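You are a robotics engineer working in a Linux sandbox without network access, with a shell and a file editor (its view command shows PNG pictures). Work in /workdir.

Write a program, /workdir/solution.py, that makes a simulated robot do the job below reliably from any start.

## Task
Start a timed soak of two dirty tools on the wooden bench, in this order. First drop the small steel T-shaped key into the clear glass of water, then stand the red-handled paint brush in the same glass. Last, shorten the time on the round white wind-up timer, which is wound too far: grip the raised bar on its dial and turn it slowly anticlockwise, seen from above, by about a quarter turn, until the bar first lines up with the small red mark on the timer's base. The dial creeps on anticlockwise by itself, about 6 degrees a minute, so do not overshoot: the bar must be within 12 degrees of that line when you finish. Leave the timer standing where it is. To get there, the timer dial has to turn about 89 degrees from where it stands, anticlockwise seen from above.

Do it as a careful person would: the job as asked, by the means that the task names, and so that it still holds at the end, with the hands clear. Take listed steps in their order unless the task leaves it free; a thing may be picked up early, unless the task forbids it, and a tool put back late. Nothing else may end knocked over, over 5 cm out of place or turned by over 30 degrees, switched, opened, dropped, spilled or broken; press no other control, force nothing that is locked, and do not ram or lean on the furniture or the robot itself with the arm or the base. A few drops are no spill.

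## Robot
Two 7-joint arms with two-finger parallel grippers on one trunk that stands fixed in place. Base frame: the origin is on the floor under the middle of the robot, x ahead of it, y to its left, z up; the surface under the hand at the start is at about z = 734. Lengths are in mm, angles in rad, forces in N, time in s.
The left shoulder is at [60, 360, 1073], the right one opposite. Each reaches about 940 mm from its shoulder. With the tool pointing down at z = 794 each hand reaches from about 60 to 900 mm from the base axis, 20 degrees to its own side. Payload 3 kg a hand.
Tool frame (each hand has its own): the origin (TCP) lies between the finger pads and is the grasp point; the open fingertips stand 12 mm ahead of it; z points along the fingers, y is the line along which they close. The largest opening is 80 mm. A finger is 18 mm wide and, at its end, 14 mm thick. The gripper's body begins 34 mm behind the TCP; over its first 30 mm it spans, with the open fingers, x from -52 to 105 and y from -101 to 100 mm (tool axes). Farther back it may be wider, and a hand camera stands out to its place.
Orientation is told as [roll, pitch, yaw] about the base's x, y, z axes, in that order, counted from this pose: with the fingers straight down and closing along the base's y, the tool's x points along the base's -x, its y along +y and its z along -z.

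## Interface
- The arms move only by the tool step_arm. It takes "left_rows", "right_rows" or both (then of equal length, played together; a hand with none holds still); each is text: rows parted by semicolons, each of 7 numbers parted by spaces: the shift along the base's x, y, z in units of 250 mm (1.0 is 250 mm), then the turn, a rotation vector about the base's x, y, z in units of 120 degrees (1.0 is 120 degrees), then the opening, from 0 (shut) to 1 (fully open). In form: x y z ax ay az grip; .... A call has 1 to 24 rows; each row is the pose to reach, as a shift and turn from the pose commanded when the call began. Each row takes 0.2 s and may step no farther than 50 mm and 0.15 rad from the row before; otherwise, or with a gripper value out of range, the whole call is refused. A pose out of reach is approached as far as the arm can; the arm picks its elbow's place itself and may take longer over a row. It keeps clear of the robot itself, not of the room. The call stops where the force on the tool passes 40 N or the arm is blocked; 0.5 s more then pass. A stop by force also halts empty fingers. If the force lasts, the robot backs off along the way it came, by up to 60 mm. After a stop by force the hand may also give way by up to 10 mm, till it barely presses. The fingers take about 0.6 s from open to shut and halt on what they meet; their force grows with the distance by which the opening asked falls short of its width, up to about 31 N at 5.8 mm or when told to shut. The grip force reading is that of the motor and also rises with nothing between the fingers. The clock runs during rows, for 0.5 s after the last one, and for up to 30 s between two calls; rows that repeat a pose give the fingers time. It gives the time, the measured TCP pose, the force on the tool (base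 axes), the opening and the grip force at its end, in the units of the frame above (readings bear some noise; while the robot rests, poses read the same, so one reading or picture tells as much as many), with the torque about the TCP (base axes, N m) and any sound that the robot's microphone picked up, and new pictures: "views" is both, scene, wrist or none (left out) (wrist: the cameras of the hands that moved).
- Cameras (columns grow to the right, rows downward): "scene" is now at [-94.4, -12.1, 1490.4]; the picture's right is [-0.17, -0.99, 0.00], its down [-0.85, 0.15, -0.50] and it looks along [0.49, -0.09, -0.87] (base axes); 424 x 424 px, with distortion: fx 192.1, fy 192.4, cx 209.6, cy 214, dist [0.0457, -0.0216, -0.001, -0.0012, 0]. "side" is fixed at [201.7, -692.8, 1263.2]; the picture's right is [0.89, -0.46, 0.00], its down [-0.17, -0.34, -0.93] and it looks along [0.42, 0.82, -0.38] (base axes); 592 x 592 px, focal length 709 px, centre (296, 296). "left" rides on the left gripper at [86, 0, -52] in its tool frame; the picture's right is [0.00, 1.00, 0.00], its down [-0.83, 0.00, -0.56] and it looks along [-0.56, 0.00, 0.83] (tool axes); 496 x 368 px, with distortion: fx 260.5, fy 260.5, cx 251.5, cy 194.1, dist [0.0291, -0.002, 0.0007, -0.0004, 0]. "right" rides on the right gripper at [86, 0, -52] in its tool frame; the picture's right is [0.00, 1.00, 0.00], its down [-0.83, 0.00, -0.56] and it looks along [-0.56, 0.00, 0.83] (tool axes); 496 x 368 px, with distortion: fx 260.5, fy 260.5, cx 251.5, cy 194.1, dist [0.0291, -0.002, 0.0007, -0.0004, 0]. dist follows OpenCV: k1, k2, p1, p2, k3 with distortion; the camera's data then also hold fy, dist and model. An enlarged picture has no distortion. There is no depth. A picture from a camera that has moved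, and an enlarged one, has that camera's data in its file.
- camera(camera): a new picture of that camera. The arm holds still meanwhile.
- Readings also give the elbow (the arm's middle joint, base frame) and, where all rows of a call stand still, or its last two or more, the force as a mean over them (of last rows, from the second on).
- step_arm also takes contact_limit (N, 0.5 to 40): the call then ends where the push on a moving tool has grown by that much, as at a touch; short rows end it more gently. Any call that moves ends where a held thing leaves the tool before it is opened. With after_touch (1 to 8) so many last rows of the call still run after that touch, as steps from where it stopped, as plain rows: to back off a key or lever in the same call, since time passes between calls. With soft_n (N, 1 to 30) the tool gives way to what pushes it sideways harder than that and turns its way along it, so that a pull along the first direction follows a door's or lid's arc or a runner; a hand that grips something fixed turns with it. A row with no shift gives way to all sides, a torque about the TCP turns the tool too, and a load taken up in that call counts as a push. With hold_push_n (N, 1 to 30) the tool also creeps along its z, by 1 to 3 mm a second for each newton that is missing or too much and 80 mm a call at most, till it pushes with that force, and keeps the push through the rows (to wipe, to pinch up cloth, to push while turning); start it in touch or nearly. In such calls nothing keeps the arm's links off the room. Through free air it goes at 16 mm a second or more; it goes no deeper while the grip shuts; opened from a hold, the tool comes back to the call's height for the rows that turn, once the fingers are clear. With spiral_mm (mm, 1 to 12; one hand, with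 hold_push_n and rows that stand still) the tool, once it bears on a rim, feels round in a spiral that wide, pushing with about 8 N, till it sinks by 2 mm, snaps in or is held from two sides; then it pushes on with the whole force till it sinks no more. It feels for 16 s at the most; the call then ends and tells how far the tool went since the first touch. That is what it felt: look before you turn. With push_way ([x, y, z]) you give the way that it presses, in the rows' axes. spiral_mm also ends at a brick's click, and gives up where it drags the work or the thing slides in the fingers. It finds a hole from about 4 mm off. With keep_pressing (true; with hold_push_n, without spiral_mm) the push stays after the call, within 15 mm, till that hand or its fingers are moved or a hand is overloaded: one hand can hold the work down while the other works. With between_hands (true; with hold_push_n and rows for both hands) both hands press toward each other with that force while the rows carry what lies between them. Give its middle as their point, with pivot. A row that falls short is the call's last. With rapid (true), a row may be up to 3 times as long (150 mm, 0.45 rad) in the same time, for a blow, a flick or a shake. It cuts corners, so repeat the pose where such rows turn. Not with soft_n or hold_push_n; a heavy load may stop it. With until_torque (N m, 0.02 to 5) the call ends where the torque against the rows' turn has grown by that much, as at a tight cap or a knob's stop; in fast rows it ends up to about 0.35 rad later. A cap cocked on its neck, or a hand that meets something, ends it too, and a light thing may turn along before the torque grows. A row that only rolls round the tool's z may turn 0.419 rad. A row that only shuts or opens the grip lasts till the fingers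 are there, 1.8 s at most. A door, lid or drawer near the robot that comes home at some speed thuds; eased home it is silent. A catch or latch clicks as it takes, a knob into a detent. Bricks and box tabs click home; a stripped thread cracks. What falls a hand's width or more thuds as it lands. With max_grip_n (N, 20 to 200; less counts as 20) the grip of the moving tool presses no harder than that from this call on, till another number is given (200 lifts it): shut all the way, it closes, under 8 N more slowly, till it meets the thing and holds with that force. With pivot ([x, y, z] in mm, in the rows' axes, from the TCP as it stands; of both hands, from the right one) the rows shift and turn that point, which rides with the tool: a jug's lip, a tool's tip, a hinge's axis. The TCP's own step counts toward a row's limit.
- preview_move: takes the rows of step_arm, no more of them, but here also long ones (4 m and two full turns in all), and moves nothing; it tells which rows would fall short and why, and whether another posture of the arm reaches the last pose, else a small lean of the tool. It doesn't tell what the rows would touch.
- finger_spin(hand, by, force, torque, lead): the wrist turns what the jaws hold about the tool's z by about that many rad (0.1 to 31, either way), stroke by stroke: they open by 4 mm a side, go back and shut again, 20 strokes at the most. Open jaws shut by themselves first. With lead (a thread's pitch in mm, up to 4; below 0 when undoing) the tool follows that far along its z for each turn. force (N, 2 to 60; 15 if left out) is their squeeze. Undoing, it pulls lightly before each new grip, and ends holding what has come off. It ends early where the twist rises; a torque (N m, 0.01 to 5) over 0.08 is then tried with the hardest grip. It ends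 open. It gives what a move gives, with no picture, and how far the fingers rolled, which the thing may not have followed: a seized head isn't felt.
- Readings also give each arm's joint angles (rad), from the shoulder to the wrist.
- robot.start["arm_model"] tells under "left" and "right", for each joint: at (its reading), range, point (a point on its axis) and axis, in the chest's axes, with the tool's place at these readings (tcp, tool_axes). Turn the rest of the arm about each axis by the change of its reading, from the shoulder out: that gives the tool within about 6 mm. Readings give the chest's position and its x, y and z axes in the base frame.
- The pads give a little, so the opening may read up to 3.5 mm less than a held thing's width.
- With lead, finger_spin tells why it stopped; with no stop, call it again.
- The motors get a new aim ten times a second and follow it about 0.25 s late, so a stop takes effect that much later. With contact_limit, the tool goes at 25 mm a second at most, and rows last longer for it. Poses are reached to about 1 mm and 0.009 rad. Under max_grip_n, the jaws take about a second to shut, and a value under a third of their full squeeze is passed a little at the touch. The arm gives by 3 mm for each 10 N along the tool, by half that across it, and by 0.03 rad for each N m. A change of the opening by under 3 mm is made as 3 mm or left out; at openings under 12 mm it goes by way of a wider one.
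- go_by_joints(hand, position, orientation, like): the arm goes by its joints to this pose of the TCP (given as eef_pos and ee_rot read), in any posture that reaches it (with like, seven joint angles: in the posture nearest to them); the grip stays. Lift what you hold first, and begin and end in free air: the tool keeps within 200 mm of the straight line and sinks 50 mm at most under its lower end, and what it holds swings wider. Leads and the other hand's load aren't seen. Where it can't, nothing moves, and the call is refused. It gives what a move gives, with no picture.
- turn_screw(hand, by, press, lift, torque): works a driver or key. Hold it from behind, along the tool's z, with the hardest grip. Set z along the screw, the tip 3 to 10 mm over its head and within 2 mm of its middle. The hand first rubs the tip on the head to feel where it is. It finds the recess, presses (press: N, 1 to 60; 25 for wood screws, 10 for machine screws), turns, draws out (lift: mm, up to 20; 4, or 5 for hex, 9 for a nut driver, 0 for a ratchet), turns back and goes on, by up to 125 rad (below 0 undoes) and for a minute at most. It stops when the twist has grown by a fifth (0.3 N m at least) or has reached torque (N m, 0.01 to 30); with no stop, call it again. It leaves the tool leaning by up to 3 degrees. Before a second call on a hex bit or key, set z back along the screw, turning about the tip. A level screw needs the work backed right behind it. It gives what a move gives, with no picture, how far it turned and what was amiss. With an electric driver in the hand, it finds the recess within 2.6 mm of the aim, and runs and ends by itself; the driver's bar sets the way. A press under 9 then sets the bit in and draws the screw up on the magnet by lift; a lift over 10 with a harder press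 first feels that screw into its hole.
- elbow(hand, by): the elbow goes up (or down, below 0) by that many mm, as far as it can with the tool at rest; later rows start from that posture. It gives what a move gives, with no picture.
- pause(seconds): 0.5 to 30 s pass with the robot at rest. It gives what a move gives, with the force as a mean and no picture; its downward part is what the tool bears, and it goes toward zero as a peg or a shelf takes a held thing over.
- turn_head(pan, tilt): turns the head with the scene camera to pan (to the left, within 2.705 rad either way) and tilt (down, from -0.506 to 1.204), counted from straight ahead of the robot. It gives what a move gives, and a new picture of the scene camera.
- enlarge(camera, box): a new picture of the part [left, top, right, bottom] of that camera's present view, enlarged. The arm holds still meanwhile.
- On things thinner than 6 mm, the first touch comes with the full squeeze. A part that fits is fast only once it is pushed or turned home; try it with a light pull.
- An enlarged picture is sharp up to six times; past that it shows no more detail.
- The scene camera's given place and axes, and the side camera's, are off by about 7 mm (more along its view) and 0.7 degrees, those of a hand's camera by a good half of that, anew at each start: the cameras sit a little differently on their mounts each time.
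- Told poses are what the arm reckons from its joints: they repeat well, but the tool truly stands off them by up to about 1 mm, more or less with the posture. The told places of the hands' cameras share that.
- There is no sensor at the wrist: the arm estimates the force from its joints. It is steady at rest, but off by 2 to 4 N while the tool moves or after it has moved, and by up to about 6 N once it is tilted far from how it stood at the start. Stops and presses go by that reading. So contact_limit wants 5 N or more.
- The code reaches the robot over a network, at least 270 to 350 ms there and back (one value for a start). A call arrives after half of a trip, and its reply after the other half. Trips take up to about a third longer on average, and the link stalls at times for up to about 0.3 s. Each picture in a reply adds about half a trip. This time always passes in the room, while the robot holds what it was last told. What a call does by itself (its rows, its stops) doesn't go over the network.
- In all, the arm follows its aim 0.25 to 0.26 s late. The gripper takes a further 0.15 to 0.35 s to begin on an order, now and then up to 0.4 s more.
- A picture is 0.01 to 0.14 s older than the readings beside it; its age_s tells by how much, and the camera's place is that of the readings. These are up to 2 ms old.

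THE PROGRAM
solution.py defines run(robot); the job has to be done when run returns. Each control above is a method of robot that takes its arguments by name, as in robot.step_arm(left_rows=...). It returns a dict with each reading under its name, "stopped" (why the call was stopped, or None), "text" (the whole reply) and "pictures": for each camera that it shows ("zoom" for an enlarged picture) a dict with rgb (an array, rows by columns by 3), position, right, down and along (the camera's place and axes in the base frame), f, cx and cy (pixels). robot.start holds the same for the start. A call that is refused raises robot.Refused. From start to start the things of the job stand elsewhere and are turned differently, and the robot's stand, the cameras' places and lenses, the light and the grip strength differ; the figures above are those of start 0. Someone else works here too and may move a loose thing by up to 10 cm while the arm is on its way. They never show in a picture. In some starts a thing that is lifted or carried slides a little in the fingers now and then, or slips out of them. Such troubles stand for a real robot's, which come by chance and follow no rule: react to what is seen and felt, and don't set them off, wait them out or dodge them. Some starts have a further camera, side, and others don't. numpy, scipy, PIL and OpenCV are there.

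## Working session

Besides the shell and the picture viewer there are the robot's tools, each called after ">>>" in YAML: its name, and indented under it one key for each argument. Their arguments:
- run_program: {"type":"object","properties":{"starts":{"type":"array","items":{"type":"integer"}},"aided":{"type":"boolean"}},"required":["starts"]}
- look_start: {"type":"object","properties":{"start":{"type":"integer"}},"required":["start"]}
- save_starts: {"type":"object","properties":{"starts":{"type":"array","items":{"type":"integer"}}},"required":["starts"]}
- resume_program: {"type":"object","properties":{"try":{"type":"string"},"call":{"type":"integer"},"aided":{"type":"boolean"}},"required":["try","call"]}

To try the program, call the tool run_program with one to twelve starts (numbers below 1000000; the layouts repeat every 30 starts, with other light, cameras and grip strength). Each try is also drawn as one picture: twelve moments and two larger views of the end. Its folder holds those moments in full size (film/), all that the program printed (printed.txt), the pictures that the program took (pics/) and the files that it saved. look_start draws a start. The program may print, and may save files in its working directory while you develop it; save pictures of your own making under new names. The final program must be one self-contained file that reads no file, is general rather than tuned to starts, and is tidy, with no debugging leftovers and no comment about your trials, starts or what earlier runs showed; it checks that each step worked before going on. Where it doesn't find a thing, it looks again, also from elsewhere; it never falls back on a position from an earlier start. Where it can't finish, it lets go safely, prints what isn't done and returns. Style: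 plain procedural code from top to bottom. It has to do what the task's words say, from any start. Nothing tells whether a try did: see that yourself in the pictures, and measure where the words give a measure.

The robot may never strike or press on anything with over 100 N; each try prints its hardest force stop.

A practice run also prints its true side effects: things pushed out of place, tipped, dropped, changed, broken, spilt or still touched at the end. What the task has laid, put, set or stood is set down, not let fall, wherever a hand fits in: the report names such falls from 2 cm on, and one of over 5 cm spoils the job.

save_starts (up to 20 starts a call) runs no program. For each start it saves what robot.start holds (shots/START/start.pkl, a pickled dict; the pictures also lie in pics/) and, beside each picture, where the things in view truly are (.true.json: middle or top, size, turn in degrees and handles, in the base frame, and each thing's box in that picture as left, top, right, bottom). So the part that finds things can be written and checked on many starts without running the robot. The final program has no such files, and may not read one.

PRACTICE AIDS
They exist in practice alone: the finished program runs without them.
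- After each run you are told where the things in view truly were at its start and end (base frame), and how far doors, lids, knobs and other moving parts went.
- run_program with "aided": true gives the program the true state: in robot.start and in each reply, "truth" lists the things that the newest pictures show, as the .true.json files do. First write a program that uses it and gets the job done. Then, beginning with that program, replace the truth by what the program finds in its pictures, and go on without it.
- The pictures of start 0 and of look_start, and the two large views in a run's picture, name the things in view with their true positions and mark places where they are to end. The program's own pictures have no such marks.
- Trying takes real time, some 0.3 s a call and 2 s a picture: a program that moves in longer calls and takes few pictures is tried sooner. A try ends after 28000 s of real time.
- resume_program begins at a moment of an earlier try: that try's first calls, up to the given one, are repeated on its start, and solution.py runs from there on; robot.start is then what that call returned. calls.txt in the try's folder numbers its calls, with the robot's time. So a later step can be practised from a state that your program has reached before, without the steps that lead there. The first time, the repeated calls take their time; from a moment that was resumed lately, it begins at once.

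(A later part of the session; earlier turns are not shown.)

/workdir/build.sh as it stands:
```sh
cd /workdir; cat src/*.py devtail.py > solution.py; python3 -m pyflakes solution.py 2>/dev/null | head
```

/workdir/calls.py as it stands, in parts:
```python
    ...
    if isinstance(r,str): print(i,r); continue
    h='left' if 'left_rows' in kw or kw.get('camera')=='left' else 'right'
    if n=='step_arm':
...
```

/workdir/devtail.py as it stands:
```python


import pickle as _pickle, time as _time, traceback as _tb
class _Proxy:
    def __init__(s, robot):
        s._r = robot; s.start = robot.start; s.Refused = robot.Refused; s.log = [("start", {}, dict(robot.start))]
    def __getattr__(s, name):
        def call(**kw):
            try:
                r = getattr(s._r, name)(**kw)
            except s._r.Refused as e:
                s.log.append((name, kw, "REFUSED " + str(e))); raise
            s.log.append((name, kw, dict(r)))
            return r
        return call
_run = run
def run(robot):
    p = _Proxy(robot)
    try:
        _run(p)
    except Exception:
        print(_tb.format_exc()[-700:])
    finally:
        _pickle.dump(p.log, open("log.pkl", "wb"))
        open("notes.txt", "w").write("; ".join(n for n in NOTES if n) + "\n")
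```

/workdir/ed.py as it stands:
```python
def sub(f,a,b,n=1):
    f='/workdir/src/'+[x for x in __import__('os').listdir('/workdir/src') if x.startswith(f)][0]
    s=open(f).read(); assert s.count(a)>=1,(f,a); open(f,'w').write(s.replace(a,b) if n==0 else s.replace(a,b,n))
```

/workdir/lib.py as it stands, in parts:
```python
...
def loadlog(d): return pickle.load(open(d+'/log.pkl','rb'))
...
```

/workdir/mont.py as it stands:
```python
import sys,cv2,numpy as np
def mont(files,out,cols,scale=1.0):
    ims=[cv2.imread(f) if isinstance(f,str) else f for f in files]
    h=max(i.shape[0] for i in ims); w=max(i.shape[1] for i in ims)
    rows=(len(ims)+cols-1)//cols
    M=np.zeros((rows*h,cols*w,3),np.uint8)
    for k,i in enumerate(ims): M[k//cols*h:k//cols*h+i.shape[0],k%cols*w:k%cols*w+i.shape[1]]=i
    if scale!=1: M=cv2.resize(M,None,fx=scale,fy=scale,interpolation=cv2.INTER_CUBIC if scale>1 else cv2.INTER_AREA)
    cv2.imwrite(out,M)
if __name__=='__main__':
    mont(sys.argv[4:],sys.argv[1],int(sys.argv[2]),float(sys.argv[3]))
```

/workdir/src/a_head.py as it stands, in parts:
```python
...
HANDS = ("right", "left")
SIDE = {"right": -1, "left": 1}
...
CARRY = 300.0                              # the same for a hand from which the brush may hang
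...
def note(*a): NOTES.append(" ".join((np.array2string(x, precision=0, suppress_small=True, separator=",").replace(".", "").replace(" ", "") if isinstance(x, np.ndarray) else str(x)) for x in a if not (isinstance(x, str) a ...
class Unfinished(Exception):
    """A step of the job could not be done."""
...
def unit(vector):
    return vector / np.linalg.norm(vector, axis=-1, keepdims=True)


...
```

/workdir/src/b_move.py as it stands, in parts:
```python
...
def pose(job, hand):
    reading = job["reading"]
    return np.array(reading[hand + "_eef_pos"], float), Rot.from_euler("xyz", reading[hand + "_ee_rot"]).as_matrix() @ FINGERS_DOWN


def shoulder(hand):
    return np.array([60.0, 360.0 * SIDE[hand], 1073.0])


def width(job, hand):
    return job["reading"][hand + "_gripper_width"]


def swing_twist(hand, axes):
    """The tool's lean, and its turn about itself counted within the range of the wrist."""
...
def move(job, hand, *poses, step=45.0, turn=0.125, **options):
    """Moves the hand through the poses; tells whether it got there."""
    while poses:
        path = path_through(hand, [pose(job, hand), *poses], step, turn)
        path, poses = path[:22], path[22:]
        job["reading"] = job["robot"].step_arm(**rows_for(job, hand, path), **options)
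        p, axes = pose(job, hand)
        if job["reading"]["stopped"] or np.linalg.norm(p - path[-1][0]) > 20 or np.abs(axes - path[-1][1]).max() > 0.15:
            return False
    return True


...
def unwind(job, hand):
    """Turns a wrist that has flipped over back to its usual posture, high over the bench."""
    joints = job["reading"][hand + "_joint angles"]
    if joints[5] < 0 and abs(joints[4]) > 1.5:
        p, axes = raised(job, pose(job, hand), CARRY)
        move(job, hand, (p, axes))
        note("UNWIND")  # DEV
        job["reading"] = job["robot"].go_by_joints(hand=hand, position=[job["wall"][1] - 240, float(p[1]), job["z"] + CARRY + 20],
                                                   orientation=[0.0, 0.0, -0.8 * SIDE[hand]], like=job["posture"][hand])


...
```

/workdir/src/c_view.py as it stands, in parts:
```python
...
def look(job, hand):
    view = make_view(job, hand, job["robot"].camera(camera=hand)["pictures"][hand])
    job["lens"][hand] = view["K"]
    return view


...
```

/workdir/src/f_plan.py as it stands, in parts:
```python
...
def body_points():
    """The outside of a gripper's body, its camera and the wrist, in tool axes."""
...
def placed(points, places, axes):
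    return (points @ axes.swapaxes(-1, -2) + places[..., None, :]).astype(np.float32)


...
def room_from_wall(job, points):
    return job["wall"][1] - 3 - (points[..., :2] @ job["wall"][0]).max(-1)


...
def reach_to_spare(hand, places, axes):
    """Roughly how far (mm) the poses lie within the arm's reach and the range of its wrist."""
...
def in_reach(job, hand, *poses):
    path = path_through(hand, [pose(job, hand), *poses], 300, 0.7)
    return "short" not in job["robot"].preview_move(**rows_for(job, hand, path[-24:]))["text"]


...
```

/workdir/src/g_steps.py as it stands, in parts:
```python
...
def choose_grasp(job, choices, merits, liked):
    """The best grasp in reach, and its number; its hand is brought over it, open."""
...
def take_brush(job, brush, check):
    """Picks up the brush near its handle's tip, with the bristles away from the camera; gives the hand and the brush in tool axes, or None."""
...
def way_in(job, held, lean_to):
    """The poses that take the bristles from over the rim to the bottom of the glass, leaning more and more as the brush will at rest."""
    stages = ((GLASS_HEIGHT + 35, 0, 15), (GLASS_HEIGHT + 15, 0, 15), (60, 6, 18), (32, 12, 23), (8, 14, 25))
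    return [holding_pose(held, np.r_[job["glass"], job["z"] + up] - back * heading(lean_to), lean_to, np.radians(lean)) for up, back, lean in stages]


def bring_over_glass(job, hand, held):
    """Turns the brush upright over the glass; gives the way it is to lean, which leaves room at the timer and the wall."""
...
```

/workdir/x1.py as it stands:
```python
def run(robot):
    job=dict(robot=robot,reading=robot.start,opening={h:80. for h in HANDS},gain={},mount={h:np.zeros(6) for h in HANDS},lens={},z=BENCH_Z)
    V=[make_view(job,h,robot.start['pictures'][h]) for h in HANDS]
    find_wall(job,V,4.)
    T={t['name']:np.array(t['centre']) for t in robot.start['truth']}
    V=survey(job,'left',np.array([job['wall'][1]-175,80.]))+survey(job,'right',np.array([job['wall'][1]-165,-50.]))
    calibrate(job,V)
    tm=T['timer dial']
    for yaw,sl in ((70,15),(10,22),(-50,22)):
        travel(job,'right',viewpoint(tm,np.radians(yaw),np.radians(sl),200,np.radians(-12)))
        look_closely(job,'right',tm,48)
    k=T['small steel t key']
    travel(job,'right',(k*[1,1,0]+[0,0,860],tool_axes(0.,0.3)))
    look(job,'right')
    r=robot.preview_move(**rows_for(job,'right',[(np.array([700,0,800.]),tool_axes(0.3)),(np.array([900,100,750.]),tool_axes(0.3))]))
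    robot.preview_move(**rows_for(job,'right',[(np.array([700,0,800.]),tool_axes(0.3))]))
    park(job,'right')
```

```bash
cd /workdir && python3 - <<'E'
from ed import sub
sub('b','''        job["reading"] = job["robot"].go_by_joints(hand=hand, position=[job["wall"][1] - 240, float(p[1]), job["z"] + CARRY + 20],
                                                   orientation=[0.0, 0.0, -0.8 * SIDE[hand]], like=job["posture"][hand])
''','''        position = [float(job["wall"][1] - 240), float(p[1]), float(job["z"] + CARRY + 20)]
        with contextlib.suppress(job["robot"].Refused):
            job["reading"] = job["robot"].go_by_joints(hand=hand, position=position, orientation=[0.0, 0.0, -0.8 * SIDE[hand]], like=job["posture"][hand])
''')
sub('a','import itertools','import contextlib\nimport itertools')
E
sh build.sh; df -h /workdir | tail -1; du -sh runs
```

```text
/dev/vda        252G  2.5G   79G   3% /
890M	runs
```

>>> run_program:
  starts: [212,213,215,216,218,226,227]
  aided: true

```text
start 212: the program ran to its end; ended at 201 s after 96 calls; force stops 0; side effects: none; picture: runs/026_start212/film.png
truly, at the start (base frame, mm): small steel t key middle [766.0, -27.0, 738.0], turned -154.0 degrees; glass tumbler middle [645.0, -8.0, 780.0], turned -90.0 degrees; medium red paint brush middle [691.0, 116.0, 741.0], turned 31.0 degrees; timer dial middle [767.0, -113.0, 763.0], turned to 268.8 degrees (shut 0.0, open 330.0); black webbing strap middle [667.0, 261.0, 743.0], its own corners [[664.0, 134.0, 735.0], [656.0, 294.0, 747.0], [637.0, 318.0, 741.0], [634.0, 141.0, 735.0]], 88% lying open; brown capacitor middle [740.0, -215.0, 757.0], turned -64.0 degrees; keyboard power slider middle [726.0, -195.0, 751.0], slid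 to 0.0 (shut 0.0, open 5.0); brown capacitor middle [749.0, -211.0, 757.0], turned -63.0 degrees; pale grey light switch middle [677.0, 298.0, 740.0], turned -73.0 degrees; grey aaa battery middle [741.0, -161.0, 747.0], turned -63.0 degrees; black and red screwdriver middle [711.0, -382.0, 749.0], turned -53.0 degrees; green aaa battery middle [761.0, -200.0, 747.0], turned -63.0 degrees; black keyboard middle [746.0, -271.0, 745.0], turned -63.0 degrees; black power adapter middle [701.0, 61.0, 749.0], turned 176.0 degrees; round wind-up timer middle [767.0, -113.0, 747.0], turned -63.0 degrees; big led bulb middle [770.0, 115.0, 766.0], turned -76.0 degrees
truly, at the end (base frame, mm): small steel t key middle [646.0, -9.0, 750.0], turned 139.0 degrees; glass tumbler middle [645.0, -8.0, 780.0], turned -90.0 degrees; medium red paint brush middle [626.0, 21.0, 831.0], turned -57.0 degrees; timer dial middle [768.0, -112.0, 763.0], turned to 182.7 degrees (shut 0.0, open 330.0); junction box lid middle [632.0, -459.0, 758.0], turned -134.0 degrees; black aerial middle [620.0, 450.0, 740.0], turned -90.0 degrees; white junction box middle [629.0, -455.0, 745.0], turned -134.0 degrees; black and red screwdriver middle [711.0, -382.0, 749.0], turned -53.0 degrees; blue plastic clip middle [649.0, -598.0, 744.0], turned -90.0 degrees; white card insert middle [680.0, 610.0, 763.0], turned -167.0 degrees; pale grey light switch middle [677.0, 298.0, 740.0], turned -73.0 degrees; black trim bar middle [738.0, 557.0, 741.0], turned -159.0 degrees; black webbing strap middle [667.0, 261.0, 743.0], its own corners [[664.0, 134.0, 735.0], [656.0, 294.0, 747.0], [637.0, 318.0, 741.0], [634.0, 141.0, 735.0]], 88% lying open; round yellow sticker middle [796.0, 470.0, 762.0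], its own corners [[785.0, 481.0, 762.0], [785.0, 459.0, 762.0], [811.0, 459.0, 762.0], [811.0, 481.0, 762.0]], 100% lying open; clear case lid middle [802.0, -500.0, 760.0], turned to -0.0 degrees (shut 0.0, open 150.0); small black speaker middle [794.0, -494.0, 746.0], turned 174.0 degrees
truly, parts that move: timer dial turns from 0 (shut) to 330 (open) degrees: 268.8 at the start, 182.7 to 268.8 on the way, 182.7 at the end; keyboard power slider slides from 0 (shut) to 5 (open) mm: 0 at the start, 0 to 0 on the way, 0 at the end; clear case lid turns from 0 (shut) to 150 (open) degrees: -0 at the start, -0 to -0 on the way, -0 at the end; keyboard battery spring slides from 0 (shut) to 6 (open) mm: 2.6 at the start, 2.6 to 2.6 on the way, 2.6 at the end; carriage guide rod slides from 0 (shut) to 26 (open) mm: 0 at the start, 0 to 0 on the way, 0 at the end

start 213: the program ran to its end; ended at 274 s after 131 calls; force stops 0; side effects: none; picture: runs/026_start213/film.png
truly, at the start (base frame, mm): small steel t key middle [635.0, 30.0, 738.0], turned -41.0 degrees; glass tumbler middle [545.0, 42.0, 780.0], turned -90.0 degrees; medium red paint brush middle [591.0, 166.0, 741.0], turned 31.0 degrees; timer dial middle [667.0, -63.0, 763.0], turned to 268.8 degrees (shut 0.0, open 330.0); black webbing strap middle [567.0, 312.0, 743.0], its own corners [[564.0, 184.0, 735.0], [556.0, 344.0, 747.0], [537.0, 368.0, 741.0], [534.0, 191.0, 735.0]], 88% lying open; big led bulb middle [670.0, 165.0, 766.0], turned -76.0 degrees; pale grey light switch middle [577.0, 348.0, 740.0], turned -73.0 degrees; blue bottle opener middle [696.0, 307.0, 736.0], turned -150.0 degrees; keyboard power slider middle [626.0, -145.0, 751.0], slid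 to 0.0 (shut 0.0, open 5.0); brown capacitor middle [640.0, -165.0, 757.0], turned -64.0 degrees; red perfume bottle middle [721.0, 379.0, 749.0], turned 35.0 degrees; brown capacitor middle [649.0, -160.0, 757.0], turned -63.0 degrees; grey aaa battery middle [641.0, -111.0, 747.0], turned -63.0 degrees; keyboard battery spring middle [630.0, -89.0, 746.0], slid to 2.6 (shut 0.0, open 6.0); black power adapter middle [601.0, 111.0, 749.0], turned 176.0 degrees; green aaa battery middle [661.0, -150.0, 747.0], turned -63.0 degrees
truly, at the end (base frame, mm): small steel t key middle [545.0, 43.0, 750.0], turned -59.0 degrees; glass tumbler middle [545.0, 42.0, 780.0], turned -90.0 degrees; medium red paint brush middle [525.0, 71.0, 832.0], turned -59.0 degrees; timer dial middle [666.0, -62.0, 763.0], turned to 181.6 degrees (shut 0.0, open 330.0); junction box lid middle [532.0, -409.0, 758.0], turned -134.0 degrees; white junction box middle [529.0, -405.0, 745.0], turned -134.0 degrees; black aerial middle [520.0, 500.0, 740.0], turned -90.0 degrees; blue plastic clip middle [549.0, -548.0, 744.0], turned -90.0 degrees; pale grey light switch middle [577.0, 348.0, 740.0], turned -73.0 degrees; black webbing strap middle [567.0, 312.0, 743.0], its own corners [[564.0, 184.0, 735.0], [556.0, 345.0, 747.0], [537.0, 368.0, 741.0], [534.0, 191.0, 735.0]], 88% lying open; black and red screwdriver middle [611.0, -332.0, 749.0], turned -53.0 degrees; clear case lid middle [702.0, -450.0, 760.0], turned to -0.0 degrees (shut 0.0, open 150.0); white card insert middle [580.0, 660.0, 763.0], turned -167.0 degrees; round yellow sticker middle [696.0, 520.0, 762.0], its own corners [[685.0, 531.0, 762.0], [685.0, 509.0, 762.0], [711.0, 509.0, 762.0], [711.0, 531.0, 762.0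]], 100% lying open; small black speaker middle [694.0, -444.0, 746.0], turned 174.0 degrees; clear plastic case middle [702.0, -450.0, 746.0], turned 174.0 degrees
truly, parts that move: timer dial turns from 0 (shut) to 330 (open) degrees: 268.8 at the start, 181.6 to 268.8 on the way, 181.6 at the end; keyboard power slider slides from 0 (shut) to 5 (open) mm: 0 at the start, 0 to 0 on the way, 0 at the end; keyboard battery spring slides from 0 (shut) to 6 (open) mm: 2.6 at the start, 2.6 to 2.6 on the way, 2.6 at the end; clear case lid turns from 0 (shut) to 150 (open) degrees: -0 at the start, -0 to -0 on the way, -0 at the end; carriage guide rod slides from 0 (shut) to 26 (open) mm: 0 at the start, 0 to 0 on the way, 0 at the end; perfume bottle sprayer slides from 0 (shut) to 2 (open) mm: -0 at the start, -0 to -0 on the way, -0 at the end

start 215: the program ran to its end; ended at 234 s after 115 calls; force stops 0; side effects: none; picture: runs/026_start215/film.png
truly, at the start (base frame, mm): small steel t key middle [673.0, -55.0, 738.0], turned 150.0 degrees; glass tumbler middle [541.0, -86.0, 780.0], turned 41.0 degrees; medium red paint brush middle [591.0, 66.0, 741.0], turned 31.0 degrees; timer dial middle [667.0, -163.0, 763.0], turned to 268.8 degrees (shut 0.0, open 330.0); black webbing strap middle [566.0, 212.0, 743.0], its own corners [[564.0, 84.0, 735.0], [556.0, 244.0, 747.0], [537.0, 268.0, 741.0], [534.0, 91.0, 735.0]], 88% lying open; pale grey light switch middle [577.0, 248.0, 740.0], turned -73.0 degrees; brown capacitor middle [640.0, -265.0, 757.0], turned -64.0 degrees; keyboard power slider middle [626.0, -245.0, 751.0], slid to 0.0 (shut 0.0, open 5.0); brown capacitor middle [649.0, -260.0, 757.0], turned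 -63.0 degrees; red perfume bottle middle [721.0, 279.0, 749.0], turned 35.0 degrees; grey aaa battery middle [641.0, -211.0, 747.0], turned -63.0 degrees; blue bottle opener middle [696.0, 207.0, 736.0], turned -150.0 degrees; green aaa battery middle [661.0, -250.0, 747.0], turned -63.0 degrees; big led bulb middle [670.0, 65.0, 766.0], turned -76.0 degrees; round wind-up timer middle [667.0, -163.0, 747.0], turned -63.0 degrees; black keyboard middle [646.0, -321.0, 745.0], turned -63.0 degrees
truly, at the end (base frame, mm): small steel t key middle [542.0, -87.0, 750.0], turned 155.0 degrees; glass tumbler middle [541.0, -86.0, 780.0], turned 41.0 degrees; medium red paint brush middle [522.0, -58.0, 831.0], turned -56.0 degrees; timer dial middle [666.0, -163.0, 763.0], turned to 181.7 degrees (shut 0.0, open 330.0); junction box lid middle [532.0, -509.0, 758.0], turned -134.0 degrees; black aerial middle [520.0, 400.0, 740.0], turned -90.0 degrees; white junction box middle [529.0, -505.0, 745.0], turned -134.0 degrees; black and red screwdriver middle [611.0, -432.0, 749.0], turned -53.0 degrees; white card insert middle [580.0, 560.0, 763.0], turned -167.0 degrees; black trim bar middle [638.0, 507.0, 741.0], turned -159.0 degrees; blue plastic clip middle [549.0, -648.0, 744.0], turned -90.0 degrees; round yellow sticker middle [696.0, 420.0, 762.0], its own corners [[685.0, 431.0, 762.0], [685.0, 409.0, 762.0], [711.0, 409.0, 762.0], [711.0, 431.0, 762.0]], 100% lying open; black keyboard middle [646.0, -321.0, 745.0], turned -63.0 degrees; white power adapter middle [696.0, 421.0, 748.0], turned -90.0 degrees; pale grey light switch middle [577.0, 248.0, 740.0], turned -73.0 degrees; clear case lid middle [702.0, -550.0, 760.0], turned to -0.0 degrees (shut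 0.0, open 150.0)
truly, parts that move: timer dial turns from 0 (shut) to 330 (open) degrees: 268.8 at the start, 181.7 to 268.8 on the way, 181.7 at the end; keyboard power slider slides from 0 (shut) to 5 (open) mm: 0 at the start, 0 to 0 on the way, 0 at the end; perfume bottle sprayer slides from 0 (shut) to 2 (open) mm: -0 at the start, -0 to -0 on the way, -0 at the end; keyboard battery spring slides from 0 (shut) to 6 (open) mm: 2.6 at the start, 2.6 to 2.6 on the way, 2.6 at the end; clear case lid turns from 0 (shut) to 150 (open) degrees: -0 at the start, -0 to -0 on the way, -0 at the end; carriage guide rod slides from 0 (shut) to 26 (open) mm: 0 at the start, 0 to 0 on the way, 0 at the end

start 216: the program ran to its end; ended at 150 s after 80 calls; force stops 0; side effects: none; picture: runs/026_start216/film.png
truly, at the start (base frame, mm): small steel t key middle [695.0, 35.0, 738.0], turned -6.0 degrees; glass tumbler middle [595.0, 42.0, 780.0], turned -90.0 degrees; medium red paint brush middle [641.0, 167.0, 741.0], turned 31.0 degrees; timer dial middle [717.0, -63.0, 763.0], turned to 268.9 degrees (shut 0.0, open 330.0); keyboard power slider middle [676.0, -145.0, 751.0], slid to 0.0 (shut 0.0, open 5.0); brown capacitor middle [690.0, -165.0, 757.0], turned -64.0 degrees; black webbing strap middle [616.0, 312.0, 743.0], its own corners [[614.0, 185.0, 735.0], [606.0, 345.0, 747.0], [587.0, 368.0, 741.0], [584.0, 192.0, 735.0]], 88% lying open; brown capacitor middle [699.0, -160.0, 757.0], turned -63.0 degrees; grey aaa battery middle [691.0, -111.0, 747.0], turned -63.0 degrees; pale grey light switch middle [627.0, 348.0, 740.0], turned -73.0 degrees; black and red screwdriver middle [661.0, -332.0, 749.0], turned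 -53.0 degrees; green aaa battery middle [711.0, -150.0, 747.0], turned -63.0 degrees; black keyboard middle [696.0, -221.0, 745.0], turned -63.0 degrees; round wind-up timer middle [717.0, -63.0, 747.0], turned -63.0 degrees; big led bulb middle [720.0, 165.0, 766.0], turned -76.0 degrees; blue bottle opener middle [746.0, 307.0, 736.0], turned -150.0 degrees
truly, at the end (base frame, mm): small steel t key middle [593.0, 42.0, 750.0], turned -42.0 degrees; glass tumbler middle [595.0, 42.0, 780.0], turned -90.0 degrees; medium red paint brush middle [625.0, 191.0, 741.0], turned 55.0 degrees; timer dial middle [717.0, -63.0, 763.0], turned to 253.8 degrees (shut 0.0, open 330.0); junction box lid middle [582.0, -409.0, 758.0], turned -134.0 degrees; black aerial middle [570.0, 500.0, 740.0], turned -90.0 degrees; white junction box middle [579.0, -405.0, 745.0], turned -134.0 degrees; blue plastic clip middle [599.0, -548.0, 744.0], turned -90.0 degrees; pale grey light switch middle [627.0, 348.0, 740.0], turned -73.0 degrees; black webbing strap middle [616.0, 312.0, 743.0], its own corners [[614.0, 185.0, 735.0], [606.0, 345.0, 747.0], [587.0, 368.0, 741.0], [584.0, 192.0, 735.0]], 88% lying open; black and red screwdriver middle [661.0, -332.0, 749.0], turned -53.0 degrees; clear case lid middle [752.0, -450.0, 760.0], turned to -0.0 degrees (shut 0.0, open 150.0); white card insert middle [630.0, 660.0, 763.0], turned -167.0 degrees; round yellow sticker middle [746.0, 520.0, 762.0], its own corners [[735.0, 531.0, 762.0], [735.0, 509.0, 762.0], [761.0, 509.0, 762.0], [761.0, 531.0, 762.0]], 100% lying open; small black speaker middle [744.0, -444.0, 746.0], turned 174.0 degrees; black trim bar middle [688.0, 607.0, 741.0], turned -159.0 degrees
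truly, parts that move: timer dial turns from 0 (shut) to 330 (open) degrees: 268.9 at the start, 253.8 to 268.9 on the way, 253.8 at the end; keyboard power slider slides from 0 (shut) to 5 (open) mm: 0 at the start, 0 to 0 on the way, 0 at the end; clear case lid turns from 0 (shut) to 150 (open) degrees: -0 at the start, -0 to -0 on the way, -0 at the end; keyboard battery spring slides from 0 (shut) to 6 (open) mm: 2.6 at the start, 2.6 to 2.6 on the way, 2.6 at the end; carriage guide rod slides from 0 (shut) to 26 (open) mm: 0 at the start, 0 to 0 on the way, 0 at the end
Not done, as the brush cannot be held upright over the glass: stand the brush in the glass; turn the timer's bar to the red mark

start 218: the program ran to its end; ended at 236 s after 114 calls; force stops 0; side effects: none; picture: runs/026_start218/film.png
truly, at the start (base frame, mm): small steel t key middle [661.0, -12.0, 738.0], turned 170.0 degrees; glass tumbler middle [545.0, -8.0, 780.0], turned -90.0 degrees; medium red paint brush middle [591.0, 116.0, 741.0], turned 31.0 degrees; timer dial middle [667.0, -113.0, 763.0], turned to 268.8 degrees (shut 0.0, open 330.0); black and red screwdriver middle [611.0, -382.0, 749.0], turned -53.0 degrees; black webbing strap middle [567.0, 262.0, 743.0], its own corners [[564.0, 134.0, 735.0], [556.0, 294.0, 747.0], [537.0, 318.0, 741.0], [534.0, 141.0, 735.0]], 88% lying open; big led bulb middle [670.0, 115.0, 766.0], turned -76.0 degrees; brown capacitor middle [640.0, -215.0, 757.0], turned -64.0 degrees; pale grey light switch middle [577.0, 298.0, 740.0], turned -73.0 degrees; keyboard power slider middle [626.0, -195.0, 751.0], slid to 0.0 (shut 0.0, open 5.0); brown capacitor middle [649.0, -210.0, 757.0], turned -63.0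 degrees; black keyboard middle [646.0, -271.0, 745.0], turned -63.0 degrees; black power adapter middle [601.0, 61.0, 749.0], turned 176.0 degrees; blue bottle opener middle [696.0, 257.0, 736.0], turned -150.0 degrees; junction box lid middle [532.0, -459.0, 758.0], turned -134.0 degrees; green aaa battery middle [661.0, -200.0, 747.0], turned -63.0 degrees
truly, at the end (base frame, mm): small steel t key middle [546.0, -8.0, 750.0], turned 177.0 degrees; glass tumbler middle [545.0, -8.0, 780.0], turned -90.0 degrees; medium red paint brush middle [527.0, 19.0, 829.0], turned -57.0 degrees; timer dial middle [666.0, -112.0, 763.0], turned to 180.9 degrees (shut 0.0, open 330.0); junction box lid middle [532.0, -459.0, 758.0], turned -134.0 degrees; black aerial middle [520.0, 450.0, 740.0], turned -90.0 degrees; white junction box middle [529.0, -455.0, 745.0], turned -134.0 degrees; black and red screwdriver middle [611.0, -382.0, 749.0], turned -53.0 degrees; blue plastic clip middle [549.0, -598.0, 744.0], turned -90.0 degrees; white card insert middle [580.0, 610.0, 763.0], turned -167.0 degrees; pale grey light switch middle [577.0, 298.0, 740.0], turned -73.0 degrees; black trim bar middle [638.0, 557.0, 741.0], turned -159.0 degrees; black webbing strap middle [567.0, 262.0, 743.0], its own corners [[564.0, 134.0, 735.0], [556.0, 295.0, 747.0], [537.0, 318.0, 741.0], [534.0, 141.0, 735.0]], 88% lying open; round yellow sticker middle [696.0, 470.0, 762.0], its own corners [[685.0, 481.0, 762.0], [685.0, 459.0, 762.0], [711.0, 459.0, 762.0], [711.0, 481.0, 762.0]], 100% lying open; clear case lid middle [702.0, -500.0, 760.0], turned to -0.0 degrees (shut 0.0, open 150.0); small black speaker middle [694.0, -494.0, 746.0], turned 174.0 degrees
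truly, parts that move: timer dial turns from 0 (shut) to 330 (open) degrees: 268.8 at the start, 180.9 to 268.8 on the way, 180.9 at the end; keyboard power slider slides from 0 (shut) to 5 (open) mm: 0 at the start, 0 to 0 on the way, 0 at the end; perfume bottle sprayer slides from 0 (shut) to 2 (open) mm: -0 at the start, -0 to -0 on the way, -0 at the end; keyboard battery spring slides from 0 (shut) to 6 (open) mm: 2.6 at the start, 2.6 to 2.6 on the way, 2.6 at the end; clear case lid turns from 0 (shut) to 150 (open) degrees: -0 at the start, -0 to -0 on the way, -0 at the end; carriage guide rod slides from 0 (shut) to 26 (open) mm: 0 at the start, 0 to 0 on the way, 0 at the end

start 226: the program ran to its end; ended at 199 s after 97 calls; force stops 0; side effects: none; picture: runs/026_start226/film.png
truly, at the start (base frame, mm): small steel t key middle [639.0, -30.0, 738.0], turned -16.0 degrees; glass tumbler middle [545.0, -8.0, 780.0], turned -90.0 degrees; medium red paint brush middle [591.0, 116.0, 741.0], turned 31.0 degrees; timer dial middle [667.0, -113.0, 763.0], turned to 268.8 degrees (shut 0.0, open 330.0); brown capacitor middle [640.0, -215.0, 757.0], turned -64.0 degrees; brown capacitor middle [649.0, -210.0, 757.0], turned -63.0 degrees; keyboard power slider middle [626.0, -195.0, 751.0], slid to 0.0 (shut 0.0, open 5.0); green aaa battery middle [661.0, -200.0, 747.0], turned -63.0 degrees; grey aaa battery middle [641.0, -161.0, 747.0], turned -63.0 degrees; black keyboard middle [646.0, -271.0, 745.0], turned -63.0 degrees; round wind-up timer middle [667.0, -113.0, 747.0], turned -63.0 degrees; black and red screwdriver middle [611.0, -382.0, 749.0], turned -53.0 degrees; black lens carriage middle [748.0, -225.0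, 748.0], turned -90.0 degrees; carriage guide rod middle [741.0, -295.0, 752.0], slid to 0.0 (shut 0.0, open 26.0); black webbing strap middle [567.0, 262.0, 743.0], its own corners [[564.0, 134.0, 735.0], [556.0, 294.0, 747.0], [537.0, 318.0, 741.0], [534.0, 141.0, 735.0]], 88% lying open; big led bulb middle [670.0, 115.0, 766.0], turned -76.0 degrees
truly, at the end (base frame, mm): small steel t key middle [544.0, -8.0, 750.0], turned -14.0 degrees; glass tumbler middle [545.0, -8.0, 780.0], turned -90.0 degrees; medium red paint brush middle [524.0, 21.0, 833.0], turned -55.0 degrees; timer dial middle [667.0, -112.0, 763.0], turned to 182.0 degrees (shut 0.0, open 330.0); junction box lid middle [532.0, -459.0, 758.0], turned -134.0 degrees; black aerial middle [520.0, 450.0, 740.0], turned -90.0 degrees; white junction box middle [529.0, -455.0, 745.0], turned -134.0 degrees; black and red screwdriver middle [611.0, -382.0, 749.0], turned -53.0 degrees; blue plastic clip middle [549.0, -598.0, 744.0], turned -90.0 degrees; white card insert middle [580.0, 610.0, 763.0], turned -167.0 degrees; pale grey light switch middle [577.0, 298.0, 740.0], turned -73.0 degrees; black webbing strap middle [567.0, 262.0, 743.0], its own corners [[564.0, 134.0, 735.0], [556.0, 295.0, 747.0], [537.0, 318.0, 741.0], [534.0, 141.0, 735.0]], 88% lying open; black trim bar middle [638.0, 557.0, 741.0], turned -159.0 degrees; round yellow sticker middle [696.0, 470.0, 762.0], its own corners [[685.0, 481.0, 762.0], [685.0, 459.0, 762.0], [711.0, 459.0, 762.0], [711.0, 481.0, 762.0]], 100% lying open; clear case lid middle [702.0, -500.0, 760.0], turned to -0.0 degrees (shut 0.0, open 150.0); small black speaker middle [694.0, -494.0, 746.0], turned 174.0 degrees
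truly, parts that move: timer dial turns from 0 (shut) to 330 (open) degrees: 268.8 at the start, 182 to 268.8 on the way, 182 at the end; keyboard power slider slides from 0 (shut) to 5 (open) mm: 0 at the start, 0 to 0 on the way, 0 at the end; carriage guide rod slides from 0 (shut) to 26 (open) mm: 0 at the start, 0 to 0 on the way, 0 at the end; clear case lid turns from 0 (shut) to 150 (open) degrees: -0 at the start, -0 to -0 on the way, -0 at the end; keyboard battery spring slides from 0 (shut) to 6 (open) mm: 2.6 at the start, 2.6 to 2.6 on the way, 2.6 at the end

start 227: the program ran to its end; ended at 204 s after 97 calls; force stops 0; side effects: none; picture: runs/026_start227/film.png
truly, at the start (base frame, mm): small steel t key middle [748.0, -28.0, 738.0], turned -164.0 degrees; glass tumbler middle [595.0, -8.0, 780.0], turned -90.0 degrees; medium red paint brush middle [641.0, 116.0, 741.0], turned 31.0 degrees; timer dial middle [717.0, -113.0, 763.0], turned to 268.9 degrees (shut 0.0, open 330.0); black webbing strap middle [617.0, 261.0, 743.0], its own corners [[614.0, 134.0, 735.0], [606.0, 294.0, 747.0], [587.0, 318.0, 741.0], [584.0, 141.0, 735.0]], 88% lying open; big led bulb middle [720.0, 115.0, 766.0], turned -76.0 degrees; pale grey light switch middle [627.0, 298.0, 740.0], turned -73.0 degrees; black and red screwdriver middle [661.0, -382.0, 749.0], turned -53.0 degrees; black power adapter middle [651.0, 61.0, 749.0], turned 176.0 degrees; keyboard power slider middle [676.0, -195.0, 751.0], slid to 0.0 (shut 0.0, open 5.0); brown capacitor middle [690.0, -215.0, 757.0], turned -64.0 degrees; blue bottle opener middle [746.0, 257.0, 736.0], turned -150.0 degrees; junction box lid middle [582.0, -459.0, 758.0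], turned -134.0 degrees; brown capacitor middle [699.0, -211.0, 757.0], turned -63.0 degrees; red perfume bottle middle [771.0, 329.0, 749.0], turned 35.0 degrees; grey aaa battery middle [691.0, -161.0, 747.0], turned -63.0 degrees
truly, at the end (base frame, mm): small steel t key middle [596.0, -10.0, 750.0], turned 144.0 degrees; glass tumbler middle [595.0, -8.0, 780.0], turned -90.0 degrees; medium red paint brush middle [576.0, 21.0, 831.0], turned -57.0 degrees; timer dial middle [716.0, -112.0, 763.0], turned to 183.9 degrees (shut 0.0, open 330.0); junction box lid middle [582.0, -459.0, 758.0], turned -134.0 degrees; white junction box middle [579.0, -455.0, 745.0], turned -134.0 degrees; black and red screwdriver middle [661.0, -382.0, 749.0], turned -53.0 degrees; blue plastic clip middle [599.0, -598.0, 744.0], turned -90.0 degrees; white card insert middle [630.0, 610.0, 763.0], turned -167.0 degrees; pale grey light switch middle [627.0, 298.0, 740.0], turned -73.0 degrees; black webbing strap middle [617.0, 262.0, 743.0], its own corners [[614.0, 134.0, 735.0], [606.0, 295.0, 747.0], [587.0, 318.0, 741.0], [584.0, 141.0, 735.0]], 88% lying open; round yellow sticker middle [746.0, 470.0, 762.0], its own corners [[735.0, 481.0, 762.0], [735.0, 459.0, 762.0], [761.0, 459.0, 762.0], [761.0, 481.0, 762.0]], 100% lying open; clear case lid middle [752.0, -500.0, 760.0], turned to -0.0 degrees (shut 0.0, open 150.0); small black speaker middle [744.0, -494.0, 746.0], turned 174.0 degrees; white power adapter middle [746.0, 471.0, 748.0], turned -90.0 degrees; clear plastic case middle [752.0, -500.0, 746.0], turned 174.0 degrees
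truly, parts that move: timer dial turns from 0 (shut) to 330 (open) degrees: 268.9 at the start, 183.9 to 268.9 on the way, 183.9 at the end; keyboard power slider slides from 0 (shut) to 5 (open) mm: 0 at the start, 0 to 0 on the way, 0 at the end; clear case lid turns from 0 (shut) to 150 (open) degrees: -0 at the start, -0 to -0 on the way, -0 at the end; keyboard battery spring slides from 0 (shut) to 6 (open) mm: 2.6 at the start, 2.6 to 2.6 on the way, 2.6 at the end; carriage guide rod slides from 0 (shut) to 26 (open) mm: 0 at the start, 0 to 0 on the way, 0 at the end
```

```bash
cd /workdir && for s in 216 213 215 218 212 226 227; do echo "== $s"; cat runs/026_start$s/notes.txt; done; python3 - <<'E'
from lib import *
L=loadlog('runs/026_start216')
for i in range(50,len(L)):
    n,kw,r=L[i]
    if n=='preview_move': print(i,n,list(kw)[0][0],len(list(kw.values())[0].split(';')),r['text'][:420].replace('\n',' | '))
    elif n=='step_arm':
        h='left' if 'left_rows' in kw else 'right'; p,A=pose({'reading':r},h)
        print(i,h[0],p,np.degrees(swing_twist(h,A)).round(),r[h+'_joint angles'],r[h+'_gripper_width'])
E
```

```text
== 216

KEY t47 [695,36,742] [0.86]; r m6 s3; a4 s-20 p18 y153 o24 r8; seen [2,-0] [0.84]; touch -3.0; w 4.5 F38 up0.7; glass [-1,0] [0.49]; drop [0,-20] r40; rim [-0,1] [0.6]; in [-2,2] [0.82]; 
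BRUSH t91 [560,115,744] [0.58]; r m6 s5; a24 s24 p-20 y56 o34 r3; seen 4.3 [0.94]; touch -3.2; w 17.1 F38 up0.0; glass [0,1] [0.59]; PUT BACK; touch -8.5 none
== 213

KEY t49 [635,31,740] [0.84]; r m8 s90; a4 s-10 p9 y128 o21 r8; seen [1,0] [0.81]; touch -1.1; w 5.0 F22 up0.1; glass [0,1] [0.54]; drop [0,-30] r34; rim [-0,-0] [0.59]; in [-1,2] [0.84]; 
BRUSH t92 [507,115,742] [0.66]; r m7 s55; a30 s20 p-15 y52 o31 r2; seen 2.8 [0.94]; touch -1.4; w 18.5 F22 up-0.1; EMPTY; G [-0,1] [0.56]; 
BRUSH t132 [509,97,740] [0.81]; r m10 s56; a40 s4 p-15 y56 o28 r3; touch -1.3; w 20.5 F22 up0.1; EMPTY; G [-0,-0] [0.55]; 
BRUSH t166 [509,97,742] [0.8]; r m9 s74; a40 s4 p-10 y56 o28 r3; touch -1.2; w 20.1 F22 up0.2; glass [0,-0] [0.54]; lean 120; watch 170; watch 120; held [-2,-10,8] [0.85]; rim [-0,-1] [0.72]; low 13; low 8; held [-2,1,-8] [0.68]; rim [-0,-1] [0.57]; end [12,-18,17]; end [10,-21,17]; 
DIAL t236 [667,-62] [52,117]; r m29 s118; q0 p0 sh1.0 r14; touch -1.7; w 5.0; T 0.06 F [1.9, -1.1, 30.3] z-2.9; 
DIAL t269 [666,-61] [116,118]
== 215

KEY t49 [672,-55,739] [0.86]; r m8 s94; a4 s-10 p9 y139 o21 r9; seen [0,-1] [0.83]; touch -1.2; w 0.0 F30 up-0.2; EMPTY; G [-0,-0] [0.71]; 
KEY t92 [731,-116,739] [0.78]; r m6 s101; a4 s20 p9 y351 o24 r7; touch -1.4; w 4.8 F41 up0.0; glass [-0,0] [0.76]; drop [0,-30] r34; rim [1,-0] [0.75]; in [2,-2] [0.8]; 
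BRUSH t127 [507,16,741] [0.79]; r m9 s145; a24 s12 p-10 y43 o29 r5; seen 2.2 [0.92]; touch -1.1; w 17.6 F41 up0.3; glass [-0,0] [0.75]; lean 120; watch 170; watch 120; held [-12,3,6] [0.84]; rim [1,0] [0.73]; low 9; low 7; held [3,-1,-11] [0.68]; rim [0,-0] [0.59]; end [11,-20,20]; end [14,-23,18]; 
DIAL t198 [667,-162] [48,117]; r m20 s155; q0 p0 sh1.0 r2; touch -1.5; w 4.6; T -0.03 F [-1.5, 0.0, 30.3] z-2.9; 
DIAL t230 [665,-162] [115,118]
== 218

KEY t48 [661,-12,737] [0.86]; r m7 s92; a-2 s-20 p0 y149 o24 r8; seen [-0,-1] [0.83]; touch 0.7; w 0.0 F35 up0.2; EMPTY; G [0,-0] [0.54]; 
KEY t92 [622,-53,737] [0.85]; r m7 s101; a-2 s-10 p18 y162 o21 r8; touch 0.5; w 4.7 F45 up0.0; glass [-0,0] [0.47]; drop [0,-20] r39; rim [0,-0] [0.67]; in [-0,-2] [0.83]; 
BRUSH t127 [507,66,740] [0.72]; r m7 s92; a27 s24 p-15 y55 o34 r4; seen 2.6 [0.95]; touch 0.4; w 17.5 F46 up-0.1; glass [0,0] [0.72]; lean 120; watch 170; watch 120; held [-7,3,-4] [0.81]; rim [1,0] [0.69]; low 9; held [1,-1,-5] [0.69]; rim [0,-0] [0.52]; end [9,-16,18]; end [14,-22,14]; 
DIAL t199 [666,-113] [48,117]; r m29 s138; q0 p0 sh1.0 r15; touch 0.1; w 4.5; T -0.14 F [2.6, -0.4, 30.3] z-1.4; 
DIAL t232 [665,-111] [116,117]
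== 212

KEY t49 [767,-27,738] [0.89]; r m9 s40; a4 s0 p-9 y-154 o18 r8; seen [0,-0] [0.86]; touch 0.0; w 4.9 F30 up0.0; glass [-0,-0] [0.59]; drop [-60,-45] r21; rim [-1,1] [0.89]; in [-0,0] [0.84]; 
BRUSH t91 [608,65,741] [0.75]; r m6 s19; a27 s24 p-15 y55 o34 r3; seen 2.0 [0.95]; touch 0.0; w 18.1 F30 up-0.2; glass [1,1] [0.69]; lean 120; watch 170; watch 120; held [-4,6,0] [0.89]; rim [-1,-1] [0.74]; low 4; held [1,-1,-8] [0.69]; rim [-1,-1] [0.59]; end [9,-20,14]; end [13,-23,18]; 
DIAL t162 [767,-113] [44,117]; r m29 s45; q0 p0 sh1.0 r14; touch -0.3; w 4.7; T -0.16 F [-0.7, -1.0, 30.0] z-1.9; 
DIAL t196 [768,-113] [115,119]
== 226

KEY t46 [639,-29,739] [0.84]; r m9 s98; a4 s0 p9 y163 o18 r9; seen [1,0] [0.83]; touch -0.6; w 5.0 F28 up0.0; glass [-0,0] [0.55]; drop [0,-30] r34; rim [-0,0] [0.48]; in [-2,2] [0.81]; 
BRUSH t88 [507,65,742] [0.75]; r m6 s93; a27 s24 p-15 y55 o32 r3; seen 2.2 [0.95]; touch -0.6; w 17.3 F27 up0.0; glass [0,-0] [0.62]; lean 120; watch 170; watch 120; held [-8,9,-2] [0.86]; rim [-0,0] [0.77]; low 11; low 8; held [2,-1,-8] [0.68]; rim [-1,0] [0.58]; end [11,-19,19]; end [14,-23,21]; 
DIAL t160 [667,-113] [44,117]; r m29 s138; q0 p0 sh1.0 r14; touch -0.6; w 4.7; T -0.1 F [-0.9, 0.1, 31.2] z-2.1; 
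DIAL t194 [666,-112] [115,118]
== 227

KEY t49 [749,-29,738] [0.86]; r m7 s70 try1; a-2 s10 p-18 y-155 o21 r8; seen [0,0] [0.86]; touch -1.2; w 4.8 F29 up0.0; glass [-1,-0] [0.5]; drop [-60,-45] r25; rim [-1,0] [0.76]; in [-1,-2] [0.85]; 
BRUSH t94 [558,67,740] [0.72]; r m5 s73; a27 s24 p-10 y55 o34 r2; seen 1.6 [0.95]; touch -0.9; w 18.1 F29 up-0.2; glass [1,0] [0.54]; lean 120; watch 170; watch 120; held [-1,8,-5] [0.89]; rim [1,1] [0.75]; low 4; held [2,-2,-10] [0.69]; rim [1,-0] [0.55]; end [9,-20,16]; end [12,-23,18]; 
DIAL t167 [717,-113] [45,117]; r m29 s92; q0 p0 sh1.0 r13; touch -1.4; w 4.8; T 0.14 F [2.7, -0.5, 29.7] z-2.6; 
DIAL t200 [716,-111] [115,120]
50 r [573.1 124.  868.4] [-17.  11.  56.] [0.689, 0.988, 0.15, 1.023, -0.187, 1.485, -0.126] 33.3
51 r [573.3 124.1 749.6] [-17.  11.  56.] [0.7, 1.201, 0.136, 0.944, -0.201, 1.351, -0.119] 33.3
52 r [579.4 126.8 750.5] [-17.  11.  56.] [0.705, 1.239, 0.133, 0.869, -0.199, 1.386, -0.127] 33.3
53 r [579.5 127.2 750.5] [-17.  11.  55.] [0.705, 1.244, 0.133, 0.86, -0.199, 1.391, -0.127] 17.1
54 r [579.4 127.1 780.3] [-17.  11.  55.] [0.702, 1.176, 0.138, 0.909, -0.197, 1.412, -0.127] 17.1
55 r [ 577.9  126.6 1025.9] [-17.  11.  55.] [0.744, 1.051, 0.113, 0.497, -0.164, 1.939, -0.183] 17.1
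56 r [ 586.   115.1 1037.4] [-14.  10.  56.] [0.757, 1.244, -0.037, 0.106, -0.033, 2.075, -0.241] 17.1
58 preview_move r 7 right hand would fall short: row 1, 2, 3, 4, 5, 6, 7 (row 1: joint 4 at its end (1 is at the shoulder); short by 40.0 mm and 0.0 rad; another posture of the arm reaches the last pose)
59 preview_move r 8 right hand would fall short: row 1, 2, 3, 4, 5, 6, 7, 8 (row 1: joint 4 at its end (1 is at the shoulder); short by 34.0 mm and 0.0 rad; another posture of the arm reaches the last pose)
60 preview_move r 7 right hand would fall short: row 1, 2, 3, 4, 5, 6, 7 (row 1: joint 4 at its end (1 is at the shoulder); short by 48.0 mm and 0.0 rad; another posture of the arm reaches the last pose)
61 preview_move r 9 right hand would fall short: row 1, 2, 3, 4, 5, 6, 7, 8, 9 (row 1: joint 4 at its end (1 is at the shoulder); short by 25.0 mm and 0.0 rad; another posture of the arm reaches the last pose)
62 preview_move r 9 right hand would fall short: row 1, 2, 3, 4, 5, 6, 7, 8, 9 (row 1: joint 4 at its end (1 is at the shoulder); short by 20.0 mm and 0.0 rad; another posture of the arm reaches the last pose)
63 preview_move r 6 right hand would fall short: row 1, 2, 3, 4, 5, 6 (row 1: joint 4 at its end (1 is at the shoulder); short by 98.0 mm and 0.0 rad; no clear posture reaches the last pose from here)
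64 preview_move r 8 right hand would fall short: row 1, 2, 3, 4, 5, 6, 7, 8 (row 1: joint 4 at its end (1 is at the shoulder); short by 23.0 mm and 0.0 rad; another posture of the arm reaches the last pose)
65 preview_move r 5 right hand would fall short: row 1, 2, 3, 4, 5 (row 1: joint 4 at its end (1 is at the shoulder); short by 102.0 mm and 0.0 rad; no clear posture reaches the last pose from here)
66 preview_move r 8 right hand would fall short: row 1, 2, 3, 4, 5, 6, 7, 8 (row 1: joint 4 at its end (1 is at the shoulder); short by 62.0 mm and 0.0 rad; another posture of the arm reaches the last pose)
67 preview_move r 6 right hand would fall short: row 1, 2, 3, 4, 5, 6 (row 1: joint 4 at its end (1 is at the shoulder); short by 105.0 mm and 0.0 rad; no clear posture reaches the last pose from here; it does with the tool turned by [0.349, -0.122, 0.367] rad about the base axes)
68 preview_move r 8 right hand would fall short: row 1, 2, 3, 4, 5, 6, 7, 8 (row 1: joint 4 at its end (1 is at the shoulder); short by 73.0 mm and 0.0 rad; another posture of the arm reaches the last pose)
69 preview_move r 6 right hand would fall short: row 1, 2, 3, 4, 5, 6 (row 1: joint 4 at its end (1 is at the shoulder); short by 106.0 mm and 0.0 rad; no clear posture reaches the last pose from here; it does with the tool turned by [0.0, -0.035, 0.524] rad about the base axes)
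70 preview_move r 7 right hand would fall short: row 1, 2, 3, 4, 5, 6, 7 (row 1: joint 4 at its end (1 is at the shoulder); short by 80.0 mm and 0.0 rad; another posture of the arm reaches the last pose)
71 preview_move r 6 right hand would fall short: row 1, 2, 3, 4, 5, 6 (row 1: joint 4 at its end (1 is at the shoulder); short by 106.0 mm and 0.0 rad; another posture of the arm reaches the last pose)
72 preview_move r 7 right hand would fall short: row 1, 2, 3, 4, 5, 6, 7 (row 1: joint 4 at its end (1 is at the shoulder); short by 93.0 mm and 0.0 rad; another posture of the arm reaches the last pose)
73 preview_move r 6 right hand would fall short: row 1, 2, 3, 4, 5, 6 (row 1: joint 4 at its end (1 is at the shoulder); short by 103.0 mm and 0.0 rad; another posture of the arm reaches the last pose)
74 preview_move r 7 right hand would fall short: row 1, 2, 3, 4, 5, 6, 7 (row 1: joint 4 at its end (1 is at the shoulder); short by 98.0 mm and 0.0 rad; another posture of the arm reaches the last pose)
75 r [ 581.   123.6 1038.2] [-16.  11.  56.] [0.777, 1.044, -0.024, 0.478, -0.047, 1.946, -0.22] 17.1
76 r [579.8 126.4 823.5] [-16.  11.  56.] [0.789, 1.08, -0.035, 0.963, -0.038, 1.433, -0.19] 17.1
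77 r [579.4 128.4 750.3] [-17.  12.  55.] [0.785, 1.255, -0.028, 0.833, -0.038, 1.403, -0.178] 17.1
78 r [580.1 128.7 749.9] [-17.  12.  55.] [0.785, 1.262, -0.028, 0.82, -0.038, 1.407, -0.18] 34.2
79 r [580.3 128.7 967.8] [-17.  12.  55.] [0.782, 0.981, -0.017, 0.77, -0.051, 1.737, -0.194] 34.2
80 r [ 505.  -448.8 1058.2] [-0. -0. 55.] [0.344, -0.307, -0.515, 2.395, -0.178, 1.021, -1.023] 34.2
```

```bash
cd /workdir && python3 - <<'E'
from ed import sub
sub('g','''    """Turns the brush upright over the glass; gives the way it is to lean, which leaves room at the timer and the wall."""''',
'''    """Turns the brush upright over the glass; gives the way it is to lean, which leaves room at the timer and the wall, or None."""''')
sub('g','''    for lean_to in leans[np.argsort(-merits)]:
        poses = way_in(job, held, lean_to)
        if min(room_from_wall(job, placed(np.vstack([body_points(), [0, 0, 20]]), *place)) for place in poses) < 30:
            continue
        spot = poses[0][0] - np.r_[job["wall"][0], 0] * max(0.0, 215 - room_from_wall(job, poses[0][0][None]))
        route = [(spot, pose(job, hand)[1]), (spot, poses[0][1]), poses[0]]
        if in_reach(job, hand, *route, poses[-1]):
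            note("lean %.0f" % np.degrees(lean_to))  # DEV
            move(job, hand, *route, step=25, turn=0.1)
            return lean_to
    raise Unfinished("the brush cannot be held upright over the glass")
''','''    axes = pose(job, hand)[1]
    for lean_to, nearer in itertools.product(leans[np.argsort(-merits)], (0, 60, 130)):
        poses = way_in(job, held, lean_to)
        spot = poses[0][0] - np.r_[job["wall"][0], 0] * max(0.0, 215 - room_from_wall(job, poses[0][0][None]))
        spot += nearer * unit((shoulder(hand) - spot) * [1, 1, 0])
        route = [(spot, axes), (spot, poses[0][1]), poses[0]]
        room = min(room_from_wall(job, placed(np.vstack([body_points(), [0, 0, 20]]), *place)) for place in poses)
        if room > 30 and reach_to_spare(hand, spot, axes) > 10 and in_reach(job, hand, *route, poses[-1]):
            note("lean %.0f n%d" % (np.degrees(lean_to), nearer))  # DEV
            move(job, hand, *route, step=25, turn=0.1)
            return lean_to
    return None
''')
sub('g','''        lean_to = bring_over_glass(job, hand, held)
''','''        lean_to = bring_over_glass(job, hand, held)
        if lean_to is None:
            break
''')
sub('g','''def take_brush(job, brush, check):''','''def take_brush(job, brush, attempt):''')
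sub('g','''    grasp, n = choose_grasp(job, choices, merits, {HANDS[int(job["timer"][1] > job["glass"][1] + 100)]: 6.0})
    hand, _, place, axes, _ = grasp
    if check:
        view = look(job, hand)
''','''    liked = HANDS[int(job["timer"][1] > job["glass"][1] + 100) ^ (attempt in (4, 6))]
    liked = "left"  # DEV
    grasp, n = choose_grasp(job, choices, merits, {liked: 6.0})
    hand, _, place, axes, _ = grasp
    if attempt == 0:
        view = look(job, hand)
''')
sub('g','held = take_brush(job, brush, attempt == 0)','held = take_brush(job, brush, attempt)')
E
sh build.sh
```

```text
(no output)
```

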